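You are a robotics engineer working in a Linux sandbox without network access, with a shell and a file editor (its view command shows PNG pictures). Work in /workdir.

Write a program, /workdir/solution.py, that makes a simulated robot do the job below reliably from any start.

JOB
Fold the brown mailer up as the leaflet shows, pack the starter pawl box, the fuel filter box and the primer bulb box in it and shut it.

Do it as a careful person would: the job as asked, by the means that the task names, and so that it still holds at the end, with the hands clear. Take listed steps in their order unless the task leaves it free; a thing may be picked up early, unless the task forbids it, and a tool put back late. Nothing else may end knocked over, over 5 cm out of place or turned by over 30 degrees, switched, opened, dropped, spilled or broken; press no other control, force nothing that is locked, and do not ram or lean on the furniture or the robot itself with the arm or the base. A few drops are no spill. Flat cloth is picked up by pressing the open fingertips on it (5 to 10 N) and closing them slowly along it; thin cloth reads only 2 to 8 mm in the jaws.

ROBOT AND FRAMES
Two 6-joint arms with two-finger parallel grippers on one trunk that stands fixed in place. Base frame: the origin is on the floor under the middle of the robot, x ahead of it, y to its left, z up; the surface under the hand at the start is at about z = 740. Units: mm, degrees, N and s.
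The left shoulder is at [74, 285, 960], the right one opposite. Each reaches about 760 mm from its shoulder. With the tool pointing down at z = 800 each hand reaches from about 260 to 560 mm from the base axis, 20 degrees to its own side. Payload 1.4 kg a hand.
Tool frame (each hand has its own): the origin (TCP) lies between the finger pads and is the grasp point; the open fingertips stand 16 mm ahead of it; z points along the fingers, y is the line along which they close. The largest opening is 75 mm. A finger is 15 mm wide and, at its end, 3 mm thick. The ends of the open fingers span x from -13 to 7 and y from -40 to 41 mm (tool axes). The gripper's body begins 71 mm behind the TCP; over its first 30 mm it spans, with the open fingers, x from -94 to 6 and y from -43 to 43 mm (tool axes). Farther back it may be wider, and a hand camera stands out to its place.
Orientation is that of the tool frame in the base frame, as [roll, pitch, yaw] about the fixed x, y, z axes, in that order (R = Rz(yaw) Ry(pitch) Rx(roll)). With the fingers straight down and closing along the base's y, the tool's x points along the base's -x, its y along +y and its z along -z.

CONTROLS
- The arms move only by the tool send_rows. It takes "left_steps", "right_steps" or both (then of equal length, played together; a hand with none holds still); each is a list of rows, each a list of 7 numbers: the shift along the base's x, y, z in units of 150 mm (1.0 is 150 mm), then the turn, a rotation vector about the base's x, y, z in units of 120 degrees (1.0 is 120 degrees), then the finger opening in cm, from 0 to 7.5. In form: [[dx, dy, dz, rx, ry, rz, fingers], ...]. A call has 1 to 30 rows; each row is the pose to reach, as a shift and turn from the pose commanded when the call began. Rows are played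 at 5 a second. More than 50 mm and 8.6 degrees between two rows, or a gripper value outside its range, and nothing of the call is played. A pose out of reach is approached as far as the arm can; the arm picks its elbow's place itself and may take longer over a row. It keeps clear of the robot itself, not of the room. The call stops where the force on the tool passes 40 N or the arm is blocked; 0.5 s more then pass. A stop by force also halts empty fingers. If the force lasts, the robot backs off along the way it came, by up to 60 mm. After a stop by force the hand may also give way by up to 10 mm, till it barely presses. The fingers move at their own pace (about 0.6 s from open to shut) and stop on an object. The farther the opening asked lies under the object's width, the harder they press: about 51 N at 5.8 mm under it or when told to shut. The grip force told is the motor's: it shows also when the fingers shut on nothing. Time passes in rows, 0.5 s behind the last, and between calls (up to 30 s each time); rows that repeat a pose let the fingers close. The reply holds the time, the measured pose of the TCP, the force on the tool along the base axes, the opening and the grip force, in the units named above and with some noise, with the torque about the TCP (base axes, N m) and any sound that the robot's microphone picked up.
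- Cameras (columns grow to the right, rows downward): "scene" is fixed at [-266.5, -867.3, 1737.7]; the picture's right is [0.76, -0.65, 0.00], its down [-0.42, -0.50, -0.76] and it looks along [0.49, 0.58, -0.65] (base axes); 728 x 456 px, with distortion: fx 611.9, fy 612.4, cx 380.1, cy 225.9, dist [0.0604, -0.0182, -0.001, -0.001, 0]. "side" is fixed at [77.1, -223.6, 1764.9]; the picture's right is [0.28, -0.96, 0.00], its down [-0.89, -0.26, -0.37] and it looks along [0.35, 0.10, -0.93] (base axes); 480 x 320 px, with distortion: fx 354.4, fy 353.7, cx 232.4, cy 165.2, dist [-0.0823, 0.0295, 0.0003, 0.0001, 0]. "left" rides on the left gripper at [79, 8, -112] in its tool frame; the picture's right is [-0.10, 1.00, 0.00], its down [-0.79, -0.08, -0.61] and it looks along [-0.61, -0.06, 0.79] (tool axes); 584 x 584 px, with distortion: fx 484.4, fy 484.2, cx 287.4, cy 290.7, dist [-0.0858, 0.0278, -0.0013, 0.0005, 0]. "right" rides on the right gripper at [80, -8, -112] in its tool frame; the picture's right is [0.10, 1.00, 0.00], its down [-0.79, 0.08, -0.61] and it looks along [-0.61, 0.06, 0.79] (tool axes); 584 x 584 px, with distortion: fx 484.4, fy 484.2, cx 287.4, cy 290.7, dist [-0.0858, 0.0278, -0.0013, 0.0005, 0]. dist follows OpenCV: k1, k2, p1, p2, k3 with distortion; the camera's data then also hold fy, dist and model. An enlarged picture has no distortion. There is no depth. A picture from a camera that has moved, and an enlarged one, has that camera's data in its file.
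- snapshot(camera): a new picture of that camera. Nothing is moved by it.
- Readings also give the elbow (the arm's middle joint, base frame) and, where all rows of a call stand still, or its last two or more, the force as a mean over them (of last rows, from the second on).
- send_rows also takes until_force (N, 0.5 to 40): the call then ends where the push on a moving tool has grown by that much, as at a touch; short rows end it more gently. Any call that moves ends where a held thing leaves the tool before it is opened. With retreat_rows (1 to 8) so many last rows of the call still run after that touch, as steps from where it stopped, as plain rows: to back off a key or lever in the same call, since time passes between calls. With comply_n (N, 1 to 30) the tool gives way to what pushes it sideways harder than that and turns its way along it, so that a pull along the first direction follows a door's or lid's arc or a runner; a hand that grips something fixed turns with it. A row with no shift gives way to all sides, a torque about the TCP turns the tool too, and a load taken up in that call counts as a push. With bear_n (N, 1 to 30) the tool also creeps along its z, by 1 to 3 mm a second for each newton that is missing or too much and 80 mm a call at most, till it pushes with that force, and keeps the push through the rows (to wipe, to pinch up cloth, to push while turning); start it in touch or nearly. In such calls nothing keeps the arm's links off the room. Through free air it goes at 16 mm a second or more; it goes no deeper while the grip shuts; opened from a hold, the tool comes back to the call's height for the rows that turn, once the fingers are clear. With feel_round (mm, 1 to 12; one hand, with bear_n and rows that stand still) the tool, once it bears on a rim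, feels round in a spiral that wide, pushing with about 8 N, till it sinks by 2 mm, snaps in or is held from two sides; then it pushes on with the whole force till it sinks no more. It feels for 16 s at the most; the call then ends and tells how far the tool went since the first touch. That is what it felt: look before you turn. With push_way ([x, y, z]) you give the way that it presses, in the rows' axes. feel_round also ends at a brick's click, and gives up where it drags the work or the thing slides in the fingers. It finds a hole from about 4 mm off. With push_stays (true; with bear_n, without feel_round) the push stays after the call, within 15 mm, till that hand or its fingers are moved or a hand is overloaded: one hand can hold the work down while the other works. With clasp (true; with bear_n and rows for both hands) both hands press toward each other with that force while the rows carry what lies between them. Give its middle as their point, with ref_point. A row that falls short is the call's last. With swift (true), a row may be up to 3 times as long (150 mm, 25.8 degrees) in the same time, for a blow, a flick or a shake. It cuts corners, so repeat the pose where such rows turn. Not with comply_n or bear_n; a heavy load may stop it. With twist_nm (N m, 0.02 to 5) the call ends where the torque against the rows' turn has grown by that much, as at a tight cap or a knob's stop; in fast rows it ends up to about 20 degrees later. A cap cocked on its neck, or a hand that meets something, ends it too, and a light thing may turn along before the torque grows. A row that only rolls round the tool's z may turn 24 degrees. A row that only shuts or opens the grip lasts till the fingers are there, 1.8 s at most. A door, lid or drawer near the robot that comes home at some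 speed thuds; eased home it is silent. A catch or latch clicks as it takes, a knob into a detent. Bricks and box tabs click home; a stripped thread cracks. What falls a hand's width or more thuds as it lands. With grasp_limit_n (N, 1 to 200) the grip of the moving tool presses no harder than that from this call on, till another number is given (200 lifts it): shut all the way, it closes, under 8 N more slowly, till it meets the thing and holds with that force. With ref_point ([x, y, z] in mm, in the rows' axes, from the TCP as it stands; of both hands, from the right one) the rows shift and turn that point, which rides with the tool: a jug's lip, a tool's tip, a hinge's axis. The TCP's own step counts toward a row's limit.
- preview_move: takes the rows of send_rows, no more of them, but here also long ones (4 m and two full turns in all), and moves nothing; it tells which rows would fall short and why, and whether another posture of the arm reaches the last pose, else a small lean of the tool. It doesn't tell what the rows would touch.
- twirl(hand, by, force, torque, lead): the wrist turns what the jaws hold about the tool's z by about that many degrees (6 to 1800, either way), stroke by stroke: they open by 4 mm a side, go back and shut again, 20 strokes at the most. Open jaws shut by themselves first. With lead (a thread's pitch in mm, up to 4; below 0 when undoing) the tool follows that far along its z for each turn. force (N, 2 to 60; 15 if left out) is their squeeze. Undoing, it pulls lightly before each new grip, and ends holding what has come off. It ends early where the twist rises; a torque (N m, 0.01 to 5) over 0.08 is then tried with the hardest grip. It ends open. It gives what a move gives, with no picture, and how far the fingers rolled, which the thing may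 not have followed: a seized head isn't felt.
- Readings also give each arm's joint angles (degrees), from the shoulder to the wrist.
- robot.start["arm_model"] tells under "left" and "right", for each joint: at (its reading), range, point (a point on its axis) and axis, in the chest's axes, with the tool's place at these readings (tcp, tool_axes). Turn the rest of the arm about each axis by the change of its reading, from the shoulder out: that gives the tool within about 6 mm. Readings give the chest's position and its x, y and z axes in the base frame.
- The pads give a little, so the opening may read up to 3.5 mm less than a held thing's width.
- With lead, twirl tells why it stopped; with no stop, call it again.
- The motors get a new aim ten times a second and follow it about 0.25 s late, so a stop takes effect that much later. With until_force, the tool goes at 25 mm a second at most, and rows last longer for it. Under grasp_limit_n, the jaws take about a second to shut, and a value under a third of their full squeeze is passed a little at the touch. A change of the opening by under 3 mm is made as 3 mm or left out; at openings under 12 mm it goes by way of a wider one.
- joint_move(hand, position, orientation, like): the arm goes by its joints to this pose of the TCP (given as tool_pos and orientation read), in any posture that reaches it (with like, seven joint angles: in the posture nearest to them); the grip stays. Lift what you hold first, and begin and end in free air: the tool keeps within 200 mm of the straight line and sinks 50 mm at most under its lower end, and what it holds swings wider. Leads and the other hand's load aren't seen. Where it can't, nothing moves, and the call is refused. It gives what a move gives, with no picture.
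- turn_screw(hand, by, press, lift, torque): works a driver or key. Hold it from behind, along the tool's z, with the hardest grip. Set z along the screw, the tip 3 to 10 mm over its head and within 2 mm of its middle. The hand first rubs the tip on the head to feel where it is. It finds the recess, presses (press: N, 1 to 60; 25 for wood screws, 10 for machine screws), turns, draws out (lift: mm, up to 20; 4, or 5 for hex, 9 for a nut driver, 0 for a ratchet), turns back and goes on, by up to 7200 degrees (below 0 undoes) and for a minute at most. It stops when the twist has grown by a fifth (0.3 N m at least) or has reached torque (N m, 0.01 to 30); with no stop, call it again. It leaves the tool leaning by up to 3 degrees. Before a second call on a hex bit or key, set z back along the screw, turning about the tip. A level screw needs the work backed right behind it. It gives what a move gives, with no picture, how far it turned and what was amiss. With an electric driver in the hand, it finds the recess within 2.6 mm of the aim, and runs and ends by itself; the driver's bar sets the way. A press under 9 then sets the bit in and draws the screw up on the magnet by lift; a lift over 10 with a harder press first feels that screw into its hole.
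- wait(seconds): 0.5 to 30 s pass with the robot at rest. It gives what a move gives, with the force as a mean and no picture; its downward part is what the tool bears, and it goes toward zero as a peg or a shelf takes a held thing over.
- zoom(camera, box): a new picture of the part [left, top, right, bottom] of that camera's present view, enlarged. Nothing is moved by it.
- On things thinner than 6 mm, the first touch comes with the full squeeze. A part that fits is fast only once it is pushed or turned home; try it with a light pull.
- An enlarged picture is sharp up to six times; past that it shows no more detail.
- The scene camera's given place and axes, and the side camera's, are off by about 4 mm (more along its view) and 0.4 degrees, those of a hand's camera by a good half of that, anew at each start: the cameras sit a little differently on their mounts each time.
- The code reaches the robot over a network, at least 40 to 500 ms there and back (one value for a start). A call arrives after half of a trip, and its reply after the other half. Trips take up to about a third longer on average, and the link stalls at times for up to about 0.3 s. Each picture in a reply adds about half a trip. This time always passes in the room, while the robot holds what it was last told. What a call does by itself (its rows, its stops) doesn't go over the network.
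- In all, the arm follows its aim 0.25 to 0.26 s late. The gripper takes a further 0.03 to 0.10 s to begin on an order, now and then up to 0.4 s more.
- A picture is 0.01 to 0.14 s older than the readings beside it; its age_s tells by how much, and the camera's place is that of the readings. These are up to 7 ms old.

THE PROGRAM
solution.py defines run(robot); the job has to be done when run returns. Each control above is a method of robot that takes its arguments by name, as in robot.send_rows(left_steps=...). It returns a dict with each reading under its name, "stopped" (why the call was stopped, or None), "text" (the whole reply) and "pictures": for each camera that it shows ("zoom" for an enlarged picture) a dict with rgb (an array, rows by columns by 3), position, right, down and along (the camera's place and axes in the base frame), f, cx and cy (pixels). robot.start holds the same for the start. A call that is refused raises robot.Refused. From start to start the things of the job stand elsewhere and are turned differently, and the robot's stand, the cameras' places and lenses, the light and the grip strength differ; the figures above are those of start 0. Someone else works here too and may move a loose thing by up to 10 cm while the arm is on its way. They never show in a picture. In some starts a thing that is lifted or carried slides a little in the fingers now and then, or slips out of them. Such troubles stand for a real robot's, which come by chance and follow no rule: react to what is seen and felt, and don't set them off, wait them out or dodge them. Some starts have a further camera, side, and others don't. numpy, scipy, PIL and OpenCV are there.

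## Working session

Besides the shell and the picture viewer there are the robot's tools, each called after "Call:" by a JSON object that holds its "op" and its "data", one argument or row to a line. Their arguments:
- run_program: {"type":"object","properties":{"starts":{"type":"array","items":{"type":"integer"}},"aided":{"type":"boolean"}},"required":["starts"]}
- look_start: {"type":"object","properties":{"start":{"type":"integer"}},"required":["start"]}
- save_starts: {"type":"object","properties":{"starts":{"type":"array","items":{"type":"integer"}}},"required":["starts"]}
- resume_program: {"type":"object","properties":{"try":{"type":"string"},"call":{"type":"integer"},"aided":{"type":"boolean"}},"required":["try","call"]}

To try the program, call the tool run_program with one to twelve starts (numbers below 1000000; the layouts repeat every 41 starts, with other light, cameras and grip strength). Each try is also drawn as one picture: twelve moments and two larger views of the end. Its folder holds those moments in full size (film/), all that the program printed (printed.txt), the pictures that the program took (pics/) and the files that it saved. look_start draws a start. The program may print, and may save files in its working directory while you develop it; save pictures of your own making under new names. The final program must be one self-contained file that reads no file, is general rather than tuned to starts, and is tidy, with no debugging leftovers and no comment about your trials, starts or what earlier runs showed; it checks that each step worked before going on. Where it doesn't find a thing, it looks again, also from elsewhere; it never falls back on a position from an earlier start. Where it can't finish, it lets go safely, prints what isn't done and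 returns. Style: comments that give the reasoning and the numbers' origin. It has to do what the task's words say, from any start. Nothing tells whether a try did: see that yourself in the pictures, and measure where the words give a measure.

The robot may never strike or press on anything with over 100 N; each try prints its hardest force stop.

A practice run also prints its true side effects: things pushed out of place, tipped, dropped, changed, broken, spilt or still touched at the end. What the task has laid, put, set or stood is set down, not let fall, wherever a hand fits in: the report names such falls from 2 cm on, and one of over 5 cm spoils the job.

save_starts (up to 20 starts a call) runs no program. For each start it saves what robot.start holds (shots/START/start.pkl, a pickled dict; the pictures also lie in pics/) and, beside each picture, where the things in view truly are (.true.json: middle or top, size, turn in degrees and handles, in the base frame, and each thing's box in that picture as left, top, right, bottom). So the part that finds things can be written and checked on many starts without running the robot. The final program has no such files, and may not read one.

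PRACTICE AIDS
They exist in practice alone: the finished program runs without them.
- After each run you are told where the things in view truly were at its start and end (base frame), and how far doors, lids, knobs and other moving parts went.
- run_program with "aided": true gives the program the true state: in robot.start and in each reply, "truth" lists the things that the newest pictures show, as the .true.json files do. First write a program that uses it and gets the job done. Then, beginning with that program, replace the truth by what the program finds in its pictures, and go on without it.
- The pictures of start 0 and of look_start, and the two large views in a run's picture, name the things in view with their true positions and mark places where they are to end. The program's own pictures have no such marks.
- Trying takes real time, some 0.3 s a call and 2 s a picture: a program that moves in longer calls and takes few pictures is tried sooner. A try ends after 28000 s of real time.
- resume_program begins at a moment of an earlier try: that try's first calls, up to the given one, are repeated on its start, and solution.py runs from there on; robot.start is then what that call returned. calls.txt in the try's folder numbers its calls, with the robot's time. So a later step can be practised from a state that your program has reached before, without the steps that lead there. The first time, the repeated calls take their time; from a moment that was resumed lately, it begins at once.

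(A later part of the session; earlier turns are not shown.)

```bash
cd /workdir; cat src/a_geo.py src/b_rig.py
```

```text
from functools import partial

import cv2
import numpy as np
from scipy.optimize import least_squares
from scipy.spatial import cKDTree
from scipy.spatial.transform import Rotation

BENCH = 740.0
UP = np.array([0.0, 0.0, 1.0])
BACKWARD = np.array([-1.0, 0.0, 0.0])
HANDS = ("left", "right")
TAGS = {"left": "L", "right": "R"}


class Trouble(Exception):
    """A step did not work and could not be put right."""


# ---------------------------------------------------------------- geometry

def unit(v):
    v = np.asarray(v, float)
    return v / np.linalg.norm(v)


def turn(axis, degrees):
    return cv2.Rodrigues(unit(axis) * np.radians(degrees))[0]


def rotvec(R):
    return Rotation.from_matrix(R).as_rotvec()


def sind(a):
    return np.sin(np.radians(a))


def cosd(a):
    return np.cos(np.radians(a))


def wrap(a, period=360.0):
    return (a + period / 2) % period - period / 2


def cross(a, b):
    return np.array([a[1] * b[2] - a[2] * b[1], a[2] * b[0] - a[0] * b[2], a[0] * b[1] - a[1] * b[0]])


def heading(degrees):
    return np.array([cosd(degrees), sind(degrees), 0])


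def partner(name):
    return "left" if name == "right" else "right"


def tool_axes(z, x=None, y=None):
    """Tool orientation with the fingers along z and its x (or y) as near to the given one as can be."""
    z = unit(z)
    if x is None:
        x = cross(y, z)
    x = unit(np.asarray(x, float) - np.dot(x, z) * z)
    return np.stack([x, cross(z, x), z], 1)


# ---------------------------------------------------------------- one arm

# Link lengths from robot.start["arm_model"]. Poses are those of the fingertips' middle, 16 mm ahead of the TCP.
SHOULDER_OUT, UPPER_ARM, FOREARM, FOREARM_DROP, WRIST, TIP_ALONG, TIP_ASIDE = 20, 264, 245, 60, 74, 182.3, 44
TIP_AHEAD = 16.0


def mount_point(side):
    return np.array([60.0, 300.0 * side, 960.0])


def chain(side, q):
    """Fingertip pose, joint points and joint axes for six joint angles in radians."""
    out = np.array([np.cos(q[0]), np.sin(q[0]), 0])
    across = np.array([-out[1], out[0], 0])

    def ray(a):
        return np.sin(a) * out + np.cos(a) * UP

    base = mount_point(side)
    shoulder = base + SHOULDER_OUT * out
    elbow = shoulder + UPPER_ARM * ray(q[1])
    knuckle = elbow + FOREARM * ray(q[1] + q[2]) + FOREARM_DROP * ray(q[1] + q[2] - np.pi / 2)
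    link = ray(q[1] + q[2] + q[3])
    wrist = knuckle + WRIST * link
    z = np.cos(q[4]) * link + np.sin(q[4]) * across
    x0 = cross(across, link)
    x = np.cos(q[5]) * x0 + np.sin(q[5]) * cross(z, x0)
    return (wrist + TIP_ASIDE * x + TIP_ALONG * z, np.stack([x, cross(z, x), z], 1),
            np.array([base, shoulder, elbow, knuckle, wrist, wrist]),
            np.array([UP, across, across, across, -x0, z]))


def inverse(side, P, R):
    """Joint angles (elbow up) for a fingertip pose, or None when it is too far away."""
    w = P - TIP_ASIDE * R[:, 0] - TIP_ALONG * R[:, 2] - mount_point(side)
    swing = np.arctan2(w[1], w[0])
    out = np.array([np.cos(swing), np.sin(swing), 0])
    across = np.array([-out[1], out[0], 0])
    z = R[:, 2]
    pitch = np.arctan2(-z @ out, -z[2])
    link = -np.sin(pitch) * out - np.cos(pitch) * UP
    knuckle = w - WRIST * link
    r, h = knuckle @ out - SHOULDER_OUT, knuckle[2]
    span, fore = np.hypot(r, h), np.hypot(FOREARM, FOREARM_DROP)
    if not 60 < span < UPPER_ARM + fore:
        return None
    lift = np.arctan2(r, h) - np.arccos((UPPER_ARM ** 2 + span ** 2 - fore ** 2) / (2 * UPPER_ARM * span))
    bend = np.arccos((span ** 2 - UPPER_ARM ** 2 - fore ** 2) / (2 * UPPER_ARM * fore)) + np.arctan2(FOREARM_DROP, FOREARM)
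    x0 = cross(across, link)
    return np.array([swing, lift, bend, pitch - lift - bend + np.pi, np.arcsin(np.clip(z @ across, -1, 1)),
                     np.arctan2(cross(x0, R[:, 0]) @ z, x0 @ R[:, 0])])


# Joint ranges from the arm model; the swing is kept to the front and the elbow off its straight end.
LOW = np.radians([-110, -60, 22, -88, -88, -118])
HIGH = np.radians([110, 115, 172, 88, 88, 118])


def margin(q):
    """Degrees left to the nearest joint limit (negative beyond it)."""
    return -90.0 if q is None else float(np.degrees(np.minimum(q - LOW, HIGH - q).min()))


def body_clearance(side, q):
    """Room (mm) left before the robot refuses a pose as too near its own chest plate or column.

    The balls round the hand and the two boxes were fitted to preview_move's answers; they hold to about 7 mm.
    """
    P, R, points, _ = chain(side, q)
    balls = np.array([[90, 10 * side, -139, 48], [-12, 45, -72, 59], [-12, -45, -72, 59], [0, 37, -13, 47], [0, -37, -13, 47]])
    centres, radii = np.vstack([P + balls[:, :3] @ R.T, points[[4, 3]]]), np.r_[balls[:, 3], 69, 82]
    return min((np.linalg.norm(np.maximum(np.maximum(low - centres, centres - high), 0), axis=1) - radii).min()
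               for low, high in np.array([[[-200, -416, 814], [130, 416, 840]], [[-200, -40, 0], [5, 40, 2000]]]))


# Balls (x, y, z, radius in the fingertips' frame) that cover a finger and the rest of the hand, measured in pictures.
FINGER_BALLS = np.array([(0, 2, -5, 6), (-8, 4, -22, 13), (-9, 9, -42, 16), (-34, 9, -50, 14), (-8, 13, -66, 16),
                         (-45, 13, -68, 16), (-80, 13, -73, 17)], float)
HAND_BALLS = np.array([(x, y, -87, 18) for x in (-9, -44, -79) for y in (-27, 27)] + [
    (-44, 0, -125, 31), (-44, 0, -160, 31), (-82, 0, -110, 19), (20, 2, -135, 7), (50, 5, -135, 7), (86, 8, -137, 19)], float)


def arm_balls(side, q, opening):
    """Centres and radii of balls that cover the hand, the wrist with its motor and the forearm."""
    P, R, points, axes = chain(side, q)
    finger = FINGER_BALLS + [0, opening / 2, 0, 0]
    balls = np.vstack([finger, finger * [1, -1, 1, 1], HAND_BALLS * [1, side, 1, 1]])
    wrist = points[4] + np.outer([0, 38, 74], axes[4])
    forearm = np.linspace(points[3], points[2], 6)
    return np.vstack([P + balls[:, :3] @ R.T, wrist, forearm]), np.r_[balls[:, 3], 36, 35, 35, 50, [42] * 5]


def weight_torques(side, q):
    """Rough joint torques (N m) from the links' own weight, which bends the arm a little."""
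    P, R, points, axes = chain(side, q)
    masses = ((1.2, (points[1] + points[2]) / 2, 1), (1.0, (points[2] + points[3]) / 2, 2),
              (0.4, points[4], 3), (0.9, P + R @ [-35, 0, -116], 5))
    torques = np.zeros(6)
    for mass, at, last in masses:
        arm = at - points[:last + 1]
        torques[:last + 1] += 9.81e-3 * mass * (arm[:, 0] * axes[:last + 1, 1] - arm[:, 1] * axes[:last + 1, 0])
    return torques


class ArmModel:
    """Maps the joint readings of one arm to where its fingertips and camera truly are.

    The numbers are: six joint zero errors, a shift and a tilt of the whole arm, six joint flexibilities (degrees
    per N m), and a shift and a turn of the camera on its mount. Their means and spreads were measured by fitting
    this model to hand-camera pictures of the flat blank.
    """

    MEAN = np.array([0, 0, 0, 0, 0, 0, 0, 0, -2, 0, -1.25, 0, .06, .10, .55, .8, .7, 0, 0, 0, 0, 0, 0])
    SPREAD = np.array([1, .7, .7, 3, 3, 4, 8, 6, 4, .3, .3, .001, .03, .04, .15, .25, .4, 2, 2, 1.5, .2, .2, .2])
    PLAY = np.radians([.12, .02, 0, .02, .03, .05])  # gear play: the link trails its motor by this much

    def __init__(self, side, numbers=None):
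        self.side = side
        x = self.numbers = self.MEAN.copy() if numbers is None else numbers
        self.zero, self.shift, self.flex = np.radians(x[:6]), x[6:9], np.radians(x[11:17])
        self.tilt = Rotation.from_rotvec(np.radians([x[9], x[10], 0])).as_matrix()
        self.camera_shift, self.camera_turn = x[17:20], Rotation.from_rotvec(np.radians(x[20:23])).as_matrix()

    def pose(self, q, way=0, torques=None):
        torques = weight_torques(self.side, q) if torques is None else torques
        P, R = chain(self.side, q + self.zero + self.flex * torques - self.PLAY * way)[:2]
        base = mount_point(self.side)
        return base + self.tilt @ (P - base) + self.shift, self.tilt @ R

    def joints(self, P, R):
        base = mount_point(self.side)
        q = inverse(self.side, base + self.tilt.T @ (P - self.shift - base), self.tilt.T @ R)
        return None if q is None else q - self.zero - self.flex * weight_torques(self.side, q - self.zero)


# ---------------------------------------------------------------- moving the arms

# The joints act as springs (N m per radian) behind some friction (the angle by which each trails its aim).
STIFFNESS = np.array([80.0, 80, 80, 10, 10, 10])
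FRICTION = np.radians([.23, .7, .45, .45, .45, .33])
OPEN = 75.0


class Step:
    """A point on a hand's way: fingertip place, tool axes, opening, and the force to exert there."""

    def __init__(self, P=None, R=None, opening=None, push=(0, 0, 0), finger=0, moment=(0, 0, 0)):
        self.P = None if P is None else np.asarray(P, float)
        self.push = np.r_[push, moment] if len(push) == 3 else push
        self.R, self.opening, self.finger = R, opening, finger


class Arm:
    def __init__(self, name):
        self.name, self.side = name, 1 if name == "left" else -1
        self.model = ArmModel(self.side)
        self.q = self.goal = self.aim = None  # joint angles: as read, as wanted, as commanded
        self.way, self.moved = np.zeros(6), np.zeros(6)
        self.step = None
        self.opening = self.gap = OPEN
        self.adrift = False  # after a stop, the aim is known only roughly
        self.holding = None

    def read(self, reply):
        R = Rotation.from_euler("xyz", reply[self.name + "_orientation"], degrees=True).as_matrix()
        self.read_pose = np.array(reply[self.name + "_tool_pos"]) + TIP_AHEAD * R[:, 2], R
        q = inverse(self.side, *self.read_pose)
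        if q is None:
            a = np.array(reply[self.name + "_joint angles"])
            q = np.radians([-self.side * a[0], a[1], a[3], a[4], self.side * (a[5] - 90), -self.side * a[6]])
        if self.q is not None:
            self.moved = np.where(abs(q - self.q) > np.radians(.1), np.sign(q - self.q), self.moved)
        self.q, self.gap = q, reply[self.name + "_opening"]
        self.force = np.array(reply[self.name + "_ft_force"])

    def pose(self):
        return self.model.pose(self.q, self.moved, weight_torques(self.side, self.q) - self.strain())

    def strain(self):
        """Joint torques beyond friction: what the arm presses with."""
        if self.aim is None:
            return np.zeros(6)
        lag = self.aim - self.q
        return STIFFNESS * (lag - np.clip(lag, -FRICTION, FRICTION))

    def push(self):
        """The force at the fingertips that best explains the strain."""
        P, _, points, axes = chain(self.side, self.q)
        scatter = STIFFNESS * FRICTION
        return np.linalg.lstsq(np.cross(axes, P - points) / 1000 / scatter[:, None], self.strain() / scatter, rcond=None)[0]

    def load(self, q, push):
        """Joint torques that give the fingertips this push."""
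        P, _, points, axes = chain(self.side, q)
        return np.c_[np.cross(axes, P - points), axes][:, :len(push)] @ push / 1000

    def give(self, way):
        """How many mm the fingertips yield for each newton along this way."""
        torques = self.load(self.q, way)
        return 1000 * torques @ (torques * (1 / STIFFNESS + self.model.flex))

    def command(self, q, push):
        """The aim that brings the joints to q: ahead of it by their friction and by the spring the push needs."""
        change = q - self.goal
        moving = abs(change) > np.radians(.08)
        self.way = np.where(moving, np.sign(change), self.way)
        self.goal = np.where(moving, q, self.goal)
        give = self.load(q, push) * (1 / STIFFNESS + self.model.flex)
        aim = q + self.way * (FRICTION + ArmModel.PLAY) + give
        return np.clip(aim, LOW + np.radians(.7), HIGH - np.radians(.7))


class Rig:
    """Both arms, moved in true coordinates."""

    def __init__(self, robot):
        self.robot = robot
        self.arms = {name: Arm(name) for name in HANDS}
        self.heard = []
        self.take(robot.start)

    def take(self, reply):
        self.reply = reply
        for arm in self.arms.values():
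            arm.read(reply)
        self.heard += [line for line in reply["text"].split("\n") if line.startswith("heard")]

    def jump(self, name, P, R):
        """Go by the joints through free air; this also tells exactly what the arm's aim is."""
        arm = self.arms[name]
        q = arm.model.joints(np.asarray(P, float), R)
        tip, axes = chain(arm.side, q)[:2]
        a = np.degrees(q)
        self.take(self.robot.joint_move(
            hand=name, position=(tip - TIP_AHEAD * axes[:, 2]).tolist(),
            orientation=Rotation.from_matrix(axes).as_euler("xyz", degrees=True).tolist(),
            like=[-arm.side * a[0], a[1], 0, a[2], a[3], 90 + arm.side * a[4], -arm.side * a[5]]))
        arm.goal, arm.aim, arm.way, arm.adrift = q, q, np.zeros(6), False
        arm.step = Step(np.asarray(P, float), R, arm.opening)

    def move(self, speed=20.0, pause=0, by_joints=False, **ways):
        """Lead the hands through their steps together, at about `speed` mm a row. Tells whether all was played."""
        options = {k: ways.pop(k) for k in list(ways) if k not in HANDS}
        ways = {name: way if isinstance(way, list) else [way] for name, way in ways.items()}
        rows = {name: [] for name in ways}
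        for k in range(max(len(way) for way in ways.values())):
            legs = {name: self.leg(name, way[min(k, len(way) - 1)]) for name, way in ways.items()}
            count = max(self.length(name, *leg, speed, by_joints) for name, leg in legs.items())
            for name, (a, b) in legs.items():
                arm = self.arms[name]
                for f in np.arange(1, count + 1) / count:
                    if by_joints:
                        q = (1 - f) * self.solve(name, a.P, a.R) + f * self.solve(name, b.P, b.R)
                    else:
                        R = Rotation.from_rotvec(f * rotvec(b.R @ a.R.T)).as_matrix() @ a.R
                        q = self.solve(name, a.P + f * (b.P - a.P), R)
                    rows[name].append((arm.command(q, a.push + f * (b.push - a.push)), b.opening))
                arm.step = b
        return self.play({name: r + r[-1:] * pause for name, r in rows.items()}, **options)

    def lead(self, name, steps, most=20.0, **options):
        """Follow steps under a load that is only roughly known: each is aimed beyond by what the last ones fell short."""
        beyond = np.zeros(3)
        for step in steps:
            self.move(**{name: Step(step.P + beyond, step.R, step.opening, step.push, step.finger)}, **options)
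            self.note(f'lead {beyond}', name)
            beyond = beyond - .7 * (self.miss(name) + beyond)
            beyond *= min(1, most / np.linalg.norm(beyond))

    def leg(self, name, step):
        a = self.arms[name].step
        R = a.R if step.R is None else step.R
        opening = a.opening if step.opening is None else step.opening
        P = a.P if step.P is None else np.asarray(step.P, float) - step.finger * opening / 2 * R[:, 1]
        return a, Step(P, R, opening, step.push)

    def length(self, name, a, b, speed, by_joints):
        far = np.linalg.norm(b.P - a.P) + 2.5 * np.linalg.norm(b.push[:3] - a.push[:3])
        angle = np.linalg.norm(rotvec(b.R @ a.R.T))
        if by_joints:
            angle = abs(self.solve(name, a.P, a.R) - self.solve(name, b.P, b.R)).max()
        return int(max(1, np.ceil(far / speed), np.ceil(np.degrees(angle) / min(7, speed / 3))))

    def solve(self, name, P, R):
        q = self.arms[name].model.joints(P, R)
        if margin(q) < -3:
            raise Trouble(f"the {name} hand cannot reach {np.round(P)}")
        return np.clip(q, LOW + np.radians(1), HIGH - np.radians(1))

    def play(self, rows, **options):
        """Send joint aims as rows, split so that none exceeds the 50 mm and 8.6 degrees allowed."""
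        def tcp(name, q):
            P, R = chain(self.arms[name].side, q)[:2]
            return P - TIP_AHEAD * R[:, 2], R

        fine = {name: [] for name in rows}
        before = {name: self.arms[name].aim for name in rows}
        for k in range(len(next(iter(rows.values())))):
            ends = [(tcp(name, before[name]), tcp(name, rows[name][k][0])) for name in rows]
            count = int(max(max(np.linalg.norm(b[0] - a[0]) / 44, np.linalg.norm(rotvec(b[1] @ a[1].T)) / .13) for a, b in ends)) + 1
            for name in rows:
                q, opening = rows[name][k]
                fine[name] += [(before[name] + (q - before[name]) * i / count, opening) for i in range(1, count + 1)]
                before[name] = q
        for first in range(0, len(next(iter(fine.values()))), 30):
            steps = {}
            for name, part in fine.items():
                arm, part = self.arms[name], part[first:first + 30]
                P0, R0 = tcp(name, arm.aim)
                poses = [(*tcp(name, q), opening) for q, opening in part]
                steps[name + "_steps"] = [[*((P - P0) / 150).tolist(), *(np.degrees(rotvec(R @ R0.T)) / 120).tolist(), float(opening) / 10]
                                          for P, R, opening in poses]
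                arm.aim, arm.opening = part[-1]
            try:
                self.take(self.robot.send_rows(**steps, **options))
            except self.robot.Refused as refusal:
                self.lose_track()
                raise Trouble(f"a move was refused: {refusal}")
            stopped = self.reply["stopped"] or ("out of reach" if "out of reach" in self.reply["text"] else None)
            if stopped:
                self.lose_track()
                if "left the tool" in stopped:
                    return False
                raise Trouble(f"a move was stopped: {stopped}")
        return True

    def lose_track(self):
        """After a stop each arm's aim is about where it stands."""
        for arm in self.arms.values():
            arm.goal, arm.aim, arm.way, arm.adrift = arm.q, arm.q, np.zeros(6), True
            arm.step = Step(*arm.pose(), arm.opening)

    def miss(self, name):
        """How far the fingertips are from where they were sent."""
        arm = self.arms[name]
        return arm.pose()[0] - arm.step.P

    def settle(self, *names, within=1.5, tries=4):
        """In free air: nudge the joints until the fingertips are where they were sent.

        Friction scatters, so a nudge starts out too weak and grows only for a joint that has not got there.
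        """
        effort = {name: np.zeros(6) for name in names}
        for _ in range(tries):
            rows = {}
            for name in names:
                arm = self.arms[name]
                if np.linalg.norm(self.miss(name)) < within:
                    continue
                arm.goal = self.solve(name, arm.step.P, arm.step.R)
                error = arm.goal + ArmModel.PLAY * arm.moved - arm.q
                way = np.sign(error) * (abs(error) > np.radians([.1, .1, .1, .15, .15, .3]))
                arm.way = effort[name] = way * np.where(way * effort[name] > 0, abs(effort[name]) + .3, .75)
                rows[name] = [(np.where(way == 0, arm.q, arm.goal + arm.way * (FRICTION + ArmModel.PLAY)), arm.opening)]
            if not rows:
                return
            self.play(rows)
```

```bash
cd /workdir; cat src/c_card.py src/g_fold.py
```

```text
# ---------------------------------------------------------------- the mailer's shape

# Mailer frame: origin under the middle of the floor panel, u to the right, v to the back, z up. Outlines and creases
# were measured in pictures of the flat blank. Each entry: parent, a point of the crease, the way the panel extends
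# from it, and its outline.
THICK = 3.0
MID = THICK / 2


def mirrored(half):
    return half + [(-u, v) for u, v in half[::-1] if u]


def panel_table():
    table = {
        "floor": (None, (0, 0), (0, 0), [(98.3, -56.6), (98.3, 56.6), (-98.3, 56.6), (-98.3, -56.6)]),
        "front": ("floor", (0, -56.5), (0, -1), mirrored([(0, -108.5), (5.3, -110), (9.2, -113.8), (10.7, -119.2), (95.1, -119.2), (95.1, -56.6)])),
        "back": ("floor", (0, 56.5), (0, 1), mirrored([(95.1, 56.6), (95.1, 119.6)])),
        "lid": ("back", (0, 119.6), (0, 1), mirrored([(87.6, 119.6), (87.6, 229.2)])),
        "tuck": ("lid", (0, 229.2), (0, 1), mirrored([(82.5, 229.2), (82.5, 264.2), (81.2, 272.2), (76.3, 279.4), (68.8, 284.1), (61.3, 285.5)])),
    }
    for s, tag in ((1, "R"), (-1, "L")):
        def add(name, parent, crease, outline):
            points = [(s * u, v) for u, v in outline]
            table[name + tag] = (parent, (s * crease, 0), (s, 0), points if s > 0 else points[::-1])

        ear = [(95.1, 59.8), (143.3, 59.8), (146.8, 63.6), (146.8, 101.2), (122.2, 115.2), (95.1, 117.5)]
        inner = [(168.2, -53.4), (228.7, -50.7), (228.7, -40.5), (231.4, -38.6), (231.4, -20.4), (228.7, -18.6)]
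        add("outer", "floor", 98.3, [(98.3, -56.8), (103.3, -57.7), (161.2, -57.7), (161.2, 57.7), (103.3, 57.7), (98.3, 56.8)])
        add("top", "outer" + tag, 161.2, [(161.2, -53.7), (168.2, -53.4), (168.2, 53.4), (161.2, 53.7)])
        add("inner", "top" + tag, 168.2, inner + [(u, -v) for u, v in inner[::-1]])
        add("backear", "back", 94.9, ear)
        add("frontear", "front", 94.9, [(u, -v) for u, v in ear[::-1]])
        add("wing", "lid", 87.0, [(87.6, 122.2), (95.3, 123.3), (105.3, 127.7), (114.5, 134.2), (123.1, 142.8), (132, 154.4),
                                  (140.8, 168.7), (140.8, 203.2), (87.6, 222.2)])
    return table


def panel_points(outline, spacing):
    """Points along a panel's border and all over it, on its middle plane."""
    outline = np.array(outline, np.float32)
    border = [np.linspace(a, b, int(np.linalg.norm(b - a) / spacing) + 2) for a, b in zip(outline, np.roll(outline, -1, 0))]
    grid = np.mgrid[-235:235:spacing, -120:290:spacing].reshape(2, -1).T
    points = np.vstack(border + [p for p in grid if cv2.pointPolygonTest(outline, tuple(map(float, p)), False) > 0])
    return np.c_[points, np.full(len(points), MID)]


PANELS = panel_table()
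PANEL_POINTS = {name: panel_points(panel[3], 8) for name, panel in PANELS.items()}
PANEL_FACES = {name: np.array([[(u, v, z) for u, v in panel[3]] for z in (0, THICK)]) for name, panel in PANELS.items()}


class Mailer:
    """Where the mailer lies and how far each crease is bent."""

    def __init__(self, x, y, yaw, angles=None):
        self.x, self.y, self.yaw = x, y, yaw
        self.angles = dict.fromkeys(PANELS, 0.0) | (angles or {})
        self.axes = turn(UP, yaw)

    def place(self):
        return np.array([self.x, self.y, self.yaw])

    def bent(self, **angles):
        return Mailer(*self.place(), self.angles | angles)

    def toward(self, goal, share):
        change = goal.place() - self.place()
        return Mailer(*(self.place() + share * np.r_[change[:2], wrap(change[2])]), self.angles)

    def at(self, u, v, z=0.0):
        return np.array([self.x, self.y, BENCH]) + self.axes @ [u, v, z]

    def way(self, u, v, z=0.0):
        return self.axes @ [u, v, z]

    def local(self, P):
        return (np.asarray(P, float) - self.at(0, 0)) @ self.axes

    def frames(self):
        """For each panel the turn and shift that take its flat (u, v, z) to the room."""
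        out = {}
        for name, (parent, crease, outward, _) in PANELS.items():
            if parent is None:
                out[name] = self.axes, self.at(0, 0)
                continue
            R, t = out[parent]
            bend = turn([outward[1], -outward[0], 0], self.angles[name])
            pivot = np.array([*crease, MID])
            out[name] = R @ bend, t + R @ (pivot - bend @ pivot)
        return out

    def points(self):
        return np.vstack([PANEL_POINTS[name] @ R.T + shift for name, (R, shift) in self.frames().items()])

    def faces(self):
        return [face for name, (R, shift) in self.frames().items() for face in PANEL_FACES[name] @ R.T + shift]

    # ------------------------------------------------------------ basic moves on the card

    def approach(self, name, P, R, opening, height=60.0, finger=0):
        """Come over P through free air and down to just above it."""
        self.travel(name, Step(P + height * UP, R, opening, finger=finger))
        self.rig.move(**{name: Step(P + 10 * UP, finger=finger)})
        self.rig.settle(name)

    def hold(self, name, P, R, push, opening=POKE, height=90.0):
        """Come down on P and keep pressing there, so that the mailer stays put."""
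        self.approach(name, P, R, opening, height)
        self.rig.move(**{name: [Step(P), Step(P, push=push)]}, speed=12, pause=1)

    def crack(self, name, crease, radius, top, squeeze, lift):
        """Bend a flat flap up by friction, so that it keeps a gap to the bench. Tells the angle it got to.

        One finger stands on the bench and presses its pad against the flap's cut edge. The pad must be nearly
        upright to meet the 3 mm edge at its foot; a lean of 4 degrees just keeps the other finger off the card.
        """
        rig, arm = self.rig, self.rig.arms[name]
        R = crease.leaning(4)
        outer = np.sign(R[:, 1] @ crease.out)
        self.approach(name, crease.at(radius + 12, 0), R, 70, 40, outer)
        rig.move(**{name: [Step(crease.at(radius + 12, 0), push=-3 * UP, finger=outer),
                           Step(crease.at(radius, 0), push=crease.way(-squeeze, -4), finger=outer)]}, speed=8, pause=1)
        self.note('edge', name)
        best = 0.0
        for angle in np.arange(5, top + 25, 5):
            rig.move(**{name: Step(crease.polar(radius, angle, 1), push=crease.turned(-squeeze, -lift * min(1, .17 + angle / 15), angle), finger=outer)}, speed=10)
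            P, R = arm.pose()
            tip = P + outer * arm.gap / 2 * R[:, 1]
            reached, held = crease.angle_at(tip, 1), np.linalg.norm(tip - crease.at(0, MID)) > radius - 14
            self.note(f'crack {angle} {reached:.0f} r{np.linalg.norm(tip - crease.at(0, MID)):.1f}', name)
            best = max(best, reached) if held else best
            if reached > top or not held:
                break
        if held:
            rig.move(**{name: [Step(crease.polar(radius, reached, 1), finger=outer), Step(crease.polar(radius + 20, reached), finger=outer)]})
        else:
            rig.move(**{name: [Step(tip + 25 * UP, finger=outer), Step(crease.at(radius + 12, (tip - crease.origin) @ UP + 30), finger=outer)]})
        return best

    def get_under(self, name, crease, radius, depth, top, squeeze, lift, flat):
        """Bring the shut fingertips `depth` under a flap; if it lies `flat` on the bench, bend it up first."""
        rig = self.rig
        for attempt in range(4):
            if (flat or attempt) and self.crack(name, crease, radius, top, squeeze, lift) < top - 6 and attempt % 2 == 0:
                continue
            self.travel(name, Step(crease.at(radius + 24, 50), crease.leaning(52), 0))
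            rig.move(**{name: Step(crease.at(radius + 17, 12))})
            rig.move(**{name: Step(crease.at(radius + 15, 2), push=-1.5 * UP)}, speed=10)
            self.note('down', name)
            height = (rig.arms[name].pose()[0] - crease.origin) @ UP + .5
            rig.move(**{name: [Step(crease.at(radius + 13, height)), Step(crease.at(radius - depth, height), push=crease.way(-2, 0))]}, speed=10)
            self.note('under', name)
            if rig.miss(name) @ crease.out < depth - 3:
                return
            rig.move(**{name: [Step(crease.at(radius + 15, 3)), Step(crease.at(radius + 20, 40))]})
        raise Trouble("a flap could not be lifted off the bench")

    def sweep(self, name, crease, path, moment, most=14.0):
        """Push a panel round its crease. `path` lists radius, angle and tool axes.

        The arm is soft, so each step is sent with the force that the last one turned out to need.
        """
        rig, arm = self.rig, self.rig.arms[name]
        for radius, angle, R in path:
            normal = crease.turned(0, -1, angle)
            rig.move(**{name: Step(crease.polar(radius, angle, TOUCH), R, push=moment / radius * normal)}, speed=14)
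            lag = -rig.miss(name) @ normal
            self.note(f'sweep {radius:.0f} {angle:.0f} M{moment:.0f} lag {lag:.1f} at {crease.angle_at(arm.pose()[0], TOUCH):.0f}', name)
            moment = np.clip(moment + .7 * lag / arm.give(normal) * radius, 0, most * radius)
        return crease.angle_at(arm.pose()[0], TOUCH)

    # ------------------------------------------------------------ the front and back walls

    def wall_creases(self, m, front=28, back=50):
        """For the blank lying across: the hand on the front wall's side, the other, and the two walls' creases.

        They are taken a little aside, away from the robot; that also misses the front wall's thumb notch.
        """
        far = np.sign(m.way(1, 0)[0])
        return (*(HANDS if m.way(0, -1)[1] > 0 else HANDS[::-1]), Crease(m, "front", front * far), Crease(m, "back", back * far))

    def behind_front(self, crease):
        """The pose that holds the floor down while the front wall is raised, leaning out of the wall's way."""
        return crease.at(-72, 5), turn(crease.out * np.sign(crease.out[1]), 10) @ leaning(-crease.out, 45, BACKWARD)

    def wall_ease(self, m):
        near, far, c, b = self.wall_creases(m)
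        return min(self.ease(near, [(c.at(5, 30), c.leaning(4)), (c.at(87, 50), c.leaning(52)), (c.polar(48, 150), c.leaning(70)), (c.at(-36, 95), c.leaning(15))]),
                   self.ease(far, [self.behind_front(c), (b.polar(195, 35), b.leaning(4)), (b.at(253, 50), b.leaning(52)), (b.polar(48, 150), b.leaning(70))]))

    def easing_off(self, crease, angle):
        """The steps that let an overbent wall come back."""
        return [Step(crease.polar(48, a, TOUCH), push=crease.turned(0, -f, a))
                for a, f in ((145, 5), (120, 3), (95, 1), (70, 0)) if a < angle] + [Step(crease.at(110, 60))]

    def raise_front(self):
        rig, m = self.rig, self.mailer
        near, far, c, _ = self.wall_creases(m)
        self.hold(far, *self.behind_front(c), c.way(5.5, -20))
        self.get_under(near, c, 63, 15, 26, 14.5, 6, m.angles["front"] < 14)
        rig.move(**{near: Step(c.polar(48, 18, TOUCH), push=c.turned(-4, -4, 18))}, speed=10)
        self.sweep(near, c, [(48, a, c.leaning(np.interp(a, [60, 130], [52, 70]))) for a in (35, 50, 68, 86, 104, 122, 134)], 220)
        rig.move(**{near: self.easing_off(c, 134)}, speed=14)
        rig.move(**{far: [Step(c.at(-72, 5)), Step(c.at(-76, 55)), Step(c.at(-150, 100))]})
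        m.angles["front"] = 62

    def raise_back(self):
        """Lift the lid by its far edge, then slide down it to the back wall, which the lid alone would not bend far enough."""
        rig, m = self.rig, self.mailer
        near, far, c, b = self.wall_creases(m)
        self.hold(near, c.at(-36, 5), c.leaning(15), c.way(-2, -18))
        self.get_under(far, b, 229, 26, 26, 6, 2, m.angles["back"] < 8)
        path = (203, 8), (203, 18), (203, 30), (200, 45), (195, 60), (180, 75), (140, 85), (100, 90), (70, 95), (48, 100), (48, 112), (48, 124), (48, 135)
        self.sweep(far, b, [(r, a, b.leaning(np.interp(a, [90, 130], [52, 70]))) for r, a in path], 200)
        rig.move(**{far: self.easing_off(b, 135)}, speed=14)
        self.lift_off(near)
        m.angles.update(back=65, lid=-3)

    def squeeze_walls(self):
        """Overbend both walls against each other, so that they stay nearly upright and the mailer stays put."""
        rig, m = self.rig, self.mailer
        near, far, c, b = self.wall_creases(m, 20, 20)
        creases = {near: c, far: b}
        for name, crease in creases.items():
            self.travel(name, Step(crease.at(90, 45), crease.leaning(55), 0))
        rig.move(**{name: Step(crease.polar(48, 42, 12)) for name, crease in creases.items()})
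        for angle, force in ((70, 1), (85, 2), (100, 3), (115, 4), (130, 5), (142, 8), (150, 13)):
            rig.move(**{name: Step(k.polar(48, angle, TOUCH), k.leaning(np.interp(angle, [70, 130], [55, 70])), push=k.turned(0, -force, angle))
                        for name, k in creases.items()}, speed=12)
        self.note('squeezed', *HANDS)
        rig.move(**{name: self.easing_off(crease, 150) for name, crease in creases.items()}, speed=14)
        m.angles.update(front=84, back=78)

    def pinch_pose(self, mailer, aside, camera):
        """Fingertips astride the standing front wall, 28 mm down from its top."""
        crease = Crease(mailer, "front", aside)
        angle = mailer.angles["front"]
        return crease.polar(35, angle), leaning(crease.out, 90 - angle, camera * crease.along)

    def carry(self, stages):
        """Take the mailer by its front wall and slide it through the stages, as far as one hold allows."""
        rig = self.rig

        def merit(choice):
            name, eases = choice[0], []
            for stage in stages:
                P, R = self.pinch_pose(stage, *choice[1:])
                ease = self.ease(name, [(P, R), (P + 60 * UP, R)])
                if ease < 6 or stage.way(0, -1)[1] * rig.arms[name].side < -.75:
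                    break
                eases.append(ease)
            return len(eases), min(eases, default=0)

        choice = max(((name, aside, camera) for name in HANDS for aside in (-45, 45) for camera in (-1, 1)), key=merit)
        name, count = choice[0], merit(choice)[0]
        if count < 2:
            raise Trouble("the front wall is out of reach")
        poses = [self.pinch_pose(stage, *choice[1:]) for stage in stages[:count]]
        P, R = poses[0]
        self.travel(name, Step(P + 50 * UP, R, 40))
        rig.move(**{name: Step(P)})
        rig.settle(name)
        rig.move(**{name: Step(opening=0)}, grasp_limit_n=25, pause=4)
        self.note(f'pinched {choice} {count}/{len(stages)}', name)
        rig.move(**{name: [Step(P + 3 * UP, R) for P, R in poses]}, speed=18)
        rig.settle(name)
        self.note('carried', name)
        self.mailer = stages[count - 1]
        rig.move(**{name: Step(opening=30)}, pause=1)
        rig.move(**{name: Step(poses[-1][0] + 60 * UP)})
        self.park(name)

    def lift_off(self, name):
        P = self.rig.arms[name].step.P
        self.rig.move(**{name: [Step(P), Step(P + 100 * UP)]})

    def pinch(self, name, start, hold, squeeze):
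        """Come astride a standing panel along the fingers, shut them on it, lead it to `hold` and press there."""
        rig = self.rig
        self.travel(name, Step(start.P - 60 * start.R[:, 2], start.R, start.opening))
        rig.move(**{name: start})
        rig.move(**{name: Step(opening=0)}, grasp_limit_n=squeeze, pause=3)
        self.note('pinched', name)
        rig.move(**{name: [Step(hold.P, hold.R), hold]}, speed=14)
        self.note('holding', name)

    def let_go(self, name, opening=OPEN):
        step = self.rig.arms[name].step
        self.rig.move(**{name: [Step(step.P), Step(opening=opening), Step(), Step(), Step(step.P - 70 * step.R[:, 2])]})

    def hold_wall(self, name, low=False):
        """Hold the mailer by its front wall, near the hand's own end; that also stands the wall upright.

        A low hand leans far out and leaves the room over the mailer to the other one.
        """
        m, s = self.mailer, -self.rig.arms[name].side
        aside, up, lean, force = (56, 44, 40, 9) if low else (65, 32, 15, 15)
        P, R = m.at(s * aside, -56.5, up), leaning(m.way(s, 0), lean, m.way(s, 0))
        self.pinch(name, Step(P + m.way(0, -up * cosd(m.angles["front"])), R, 30 if low else 50), Step(P, R, push=-force * UP), 50)
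        m.angles["front"] = 90
        m.x, m.y = m.at(0, self.rig.miss(name) @ m.way(0, 1))[:2]

    def hold_lid(self, name):
        """Hold the mailer by the upper corner of its lid and press down through it, the back wall nearly upright.

        The open jaws first come round the wing, and the far finger draws it up from wherever it leans.
        """
        rig, m, s = self.rig, self.mailer, -self.rig.arms[name].side

        def grip(back, aside, up, tilt, ahead=0.0, **options):
            crease = Crease(Mailer(m.x, m.y, m.yaw, m.angles | {"back": back}), "lid", s * aside)
            R = turn(m.way(-1, 0), tilt) @ leaning(m.way(s, 0), 50, m.way(s, 0))
            return Step(crease.polar(up, m.angles["lid"]) - m.way(0, ahead), R, **options)

        wide = grip(68, 120, 62, 0, opening=OPEN)
        self.travel(name, Step(wide.P + m.way(s * 45, 0, 15), wide.R, OPEN))
        rig.move(**{name: [wide, grip(83, 120, 62, 0, 36)]}, speed=14)
        self.note('drawn', name)
        rig.move(**{name: [grip(82, 120, 62, 6), grip(82, 68, 80, 8 - m.angles["lid"])]})
        rig.move(**{name: Step(opening=0)}, grasp_limit_n=40, pause=3)
        self.note('pinched', name)
        tilt = 3 - m.angles["lid"]
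        rig.move(**{name: [grip(82, 68, 80, tilt + 5, push=-4 * UP), grip(87, 68, 80, tilt, push=-10 * UP)]}, speed=10)
        self.note('holding', name)
        m.angles["back"] = 87

    def stand_front(self, name):
        """Push the front wall upright; its worn crease then keeps it within a few degrees of that."""
        m, s = self.mailer, -self.rig.arms[name].side
        crease = Crease(m, "front", s * 70)
        self.travel(name, Step(crease.polar(42, 45, 10) + 25 * UP + m.way(0, -20), self.side_axes(name, 40, 50), 0))
        self.rig.move(**{name: [Step(crease.polar(42, 45, 8)), Step(crease.polar(42, 70, 8)), Step(crease.polar(42, 89, 7), push=crease.turned(0, -1.5, 90))]}, speed=14)
        self.note('nudged', name)
        self.rig.move(**{name: Step(crease.polar(48, 55, 8))})
        m.angles["front"] = 84

    def side_axes(self, name, lean, forward):
        """Tool axes that lean out to the hand's own side of the mailer, turned by `forward` toward its front."""
        m, s = self.mailer, -self.rig.arms[name].side
        return leaning(m.way(s * cosd(forward), -sind(forward)), lean, m.way(-s * sind(forward), -cosd(forward)))

    def fold_ear(self, name, wall):
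        """Push an ear round until it nearly lies against its wall; it springs back to about a right angle."""
        rig, m = self.rig, self.mailer
        ear = wall + "ear" + ("R" if name == "right" else "L")
        crease = Crease(m, ear, 73 if wall == "back" else -84)
        lean, forward = (50, [10, 20, 55]) if wall == "back" else (40, [0, 5, 10])
        path = [Step(crease.polar(38, a, 8), self.side_axes(name, lean, np.interp(a, [0, 70, 165], forward)), push=crease.turned(0, -f, a))
                for a, f in ((-15, 0), (10, 2), (35, 3), (60, 2.5), (85, 2), (110, 1.6), (135, 1.6), (158, 1.8))]
        start = crease.at(40, -28) + 6 * UP
        self.travel(name, Step(start + 45 * crease.out + 15 * UP, path[0].R, 0))
        rig.move(**{name: Step(start)})
        self.note('start', name)
        for step in path:
            rig.move(**{name: step}, speed=12)
            self.note(f'{ear} {crease.angle_at(rig.arms[name].pose()[0], 8):.0f}', name)
        rig.move(**{name: [Step(crease.polar(40, 140, 8)), Step(crease.polar(40, 130, 8) + 55 * UP), Step(m.at(-rig.arms[name].side * 170, -20, 110))]})
        m.angles[ear] = 86


    def scoop(self, name, crease, radius, squeeze, lift):
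        """Lift a flat flap by friction on its cut edge, and lean the finger until it slips underneath."""
        rig, arm = self.rig, self.rig.arms[name]
        R = crease.leaning(4)
        outer = np.sign(R[:, 1] @ crease.out)
        self.approach(name, crease.at(radius + 12, 0), R, 70, 40, outer)
        rig.move(**{name: [Step(crease.at(radius + 12, 0), push=-3 * UP, finger=outer),
                           Step(crease.at(radius, 0), push=crease.way(-squeeze, -4), finger=outer)]}, speed=8, pause=1)
        self.note('edge', name)
        for angle, lean, depth, share in ((5, 4, 0, 1), (10, 8, 1, 1), (15, 20, 4, .9), (20, 35, 12, .6), (26, 50, 22, .3)):
            rig.move(**{name: Step(crease.polar(radius - depth, angle, 1), crease.leaning(lean), finger=outer,
                                   push=crease.turned(-squeeze * share, -lift * min(1, .17 + angle / 15), angle))}, speed=14)
            self.note(f'scoop {angle}', name)
        return outer

    def raise_side(self, name):
        rig, tag = self.rig, "R" if name == "right" else "L"
        crease = Crease(self.mailer, "outer" + tag)
        outer = self.scoop(name, crease, 130.4, 6, 2)
        rig.move(**{name: [Step(crease.polar(104, a, 1), crease.leaning(52), push=crease.turned(0, -1.5, a), finger=outer) for a in (40, 55, 70, 85)]}, speed=20)
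        self.note('up', name)
        rig.move(**{name: [Step(crease.polar(r, a, 1), finger=outer) for r, a in ((105, 65), (115, 42), (160, 36))]}, speed=25)
        self.mailer.angles["outer" + tag] = 44
        self.note('back', name)

    def roll_side(self, name):
        rig, tag = self.rig, "R" if name == "right" else "L"
        crease = Crease(self.mailer, "outer" + tag, -24)

        def axes(lean):
            return crease.leaning(lean) @ turn([0, 1, 0], -22)

        inner = -np.sign(axes(0)[:, 1] @ crease.out)
        self.travel(name, Step(crease.polar(155, 28, 1), axes(48), 30, finger=inner))
        rig.move(**{name: [Step(crease.polar(108, a, 2), push=crease.turned(0, -f, a), finger=inner) for a, f in ((36, 0), (55, 1), (72, 1), (90, 1))]})
        self.note('up', name)
        for angle, lean, radius, force in ((110, 45, 42, 2.5), (130, 45, 42, 3), (150, 42, 40, 3), (180, 30, 40, 3), (205, 15, 40, 3), (230, 3, 40, 3), (255, 0, 38, 2)):
            strip = min(180, angle)
            tip = crease.polar(63, 90) + crease.turned(7, 0, strip) + crease.turned(radius, 2, angle)
            opening = min(OPEN, (3 - (tip - crease.origin) @ crease.out) / cosd(lean)) if angle > 140 else 40
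            rig.move(**{name: Step(tip, axes(lean), opening, crease.turned(0, -force, angle), inner)}, speed=12)
            self.note(f'roll {angle}', name)

    def lock_side(self, name):
        """Pinch the double wall, so that its tabs come over their slots, and drive them in. Tells the clicks heard.

        The tabs drag on the floor, so the first pinch is low down and hard. The wall then reads 9.3 mm; asking for 9
        gives a squeeze light enough for the pads to slide, and as they slide down they draw the inner wall with them.
        """
        rig, arm, tag = self.rig, self.rig.arms[name], "R" if name == "right" else "L"
        crease = Crease(self.mailer, "outer" + tag, -24)
        rig.heard.clear()
        rig.move(**{name: Step(crease.at(-13, 15), opening=32)}, speed=10)
        self.note('low', name)
        rig.move(**{name: Step(crease.at(-4, 17), opening=0)}, grasp_limit_n=200, pause=3)
        self.note(f'hard G{rig.reply[name + "_grip_force"]} o{arm.gap}', name)
        rig.move(**{name: [Step(opening=13), Step(), Step(opening=9)]}, pause=2)
        grip = rig.reply[name + "_grip_force"]
        self.note(f'pinched G{grip} o{arm.gap}', name)
        rig.move(**{name: Step(crease.at(-4, 10), push=-min(22, 8 + .9 * grip) * UP)}, speed=12, pause=1)
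        self.note('slid', name)
        P = arm.pose()[0]
        rig.move(**{name: [Step(P), Step(opening=24), Step()]})
        self.note('released', name)
        top = P + (BENCH + 66 - P[2]) * UP + 12 * crease.along - 2 * crease.out
        rig.move(**{name: [Step(P + (BENCH + 82 - P[2]) * UP), Step(top + 16 * UP, opening=0), Step()]})
        self.note('above', name)
        rig.move(**{name: [Step(top), Step(top, push=-17 * UP)]}, speed=10, pause=1)
        self.note('pressed', name)
        rig.move(**{name: [Step(top), Step(top + 40 * UP)]})
        self.mailer.angles.update({"outer" + tag: 90, "top" + tag: 90, "inner" + tag: 90, "frontear" + tag: 90, "backear" + tag: 90})
        return sum(line.count("click") for line in rig.heard)
```

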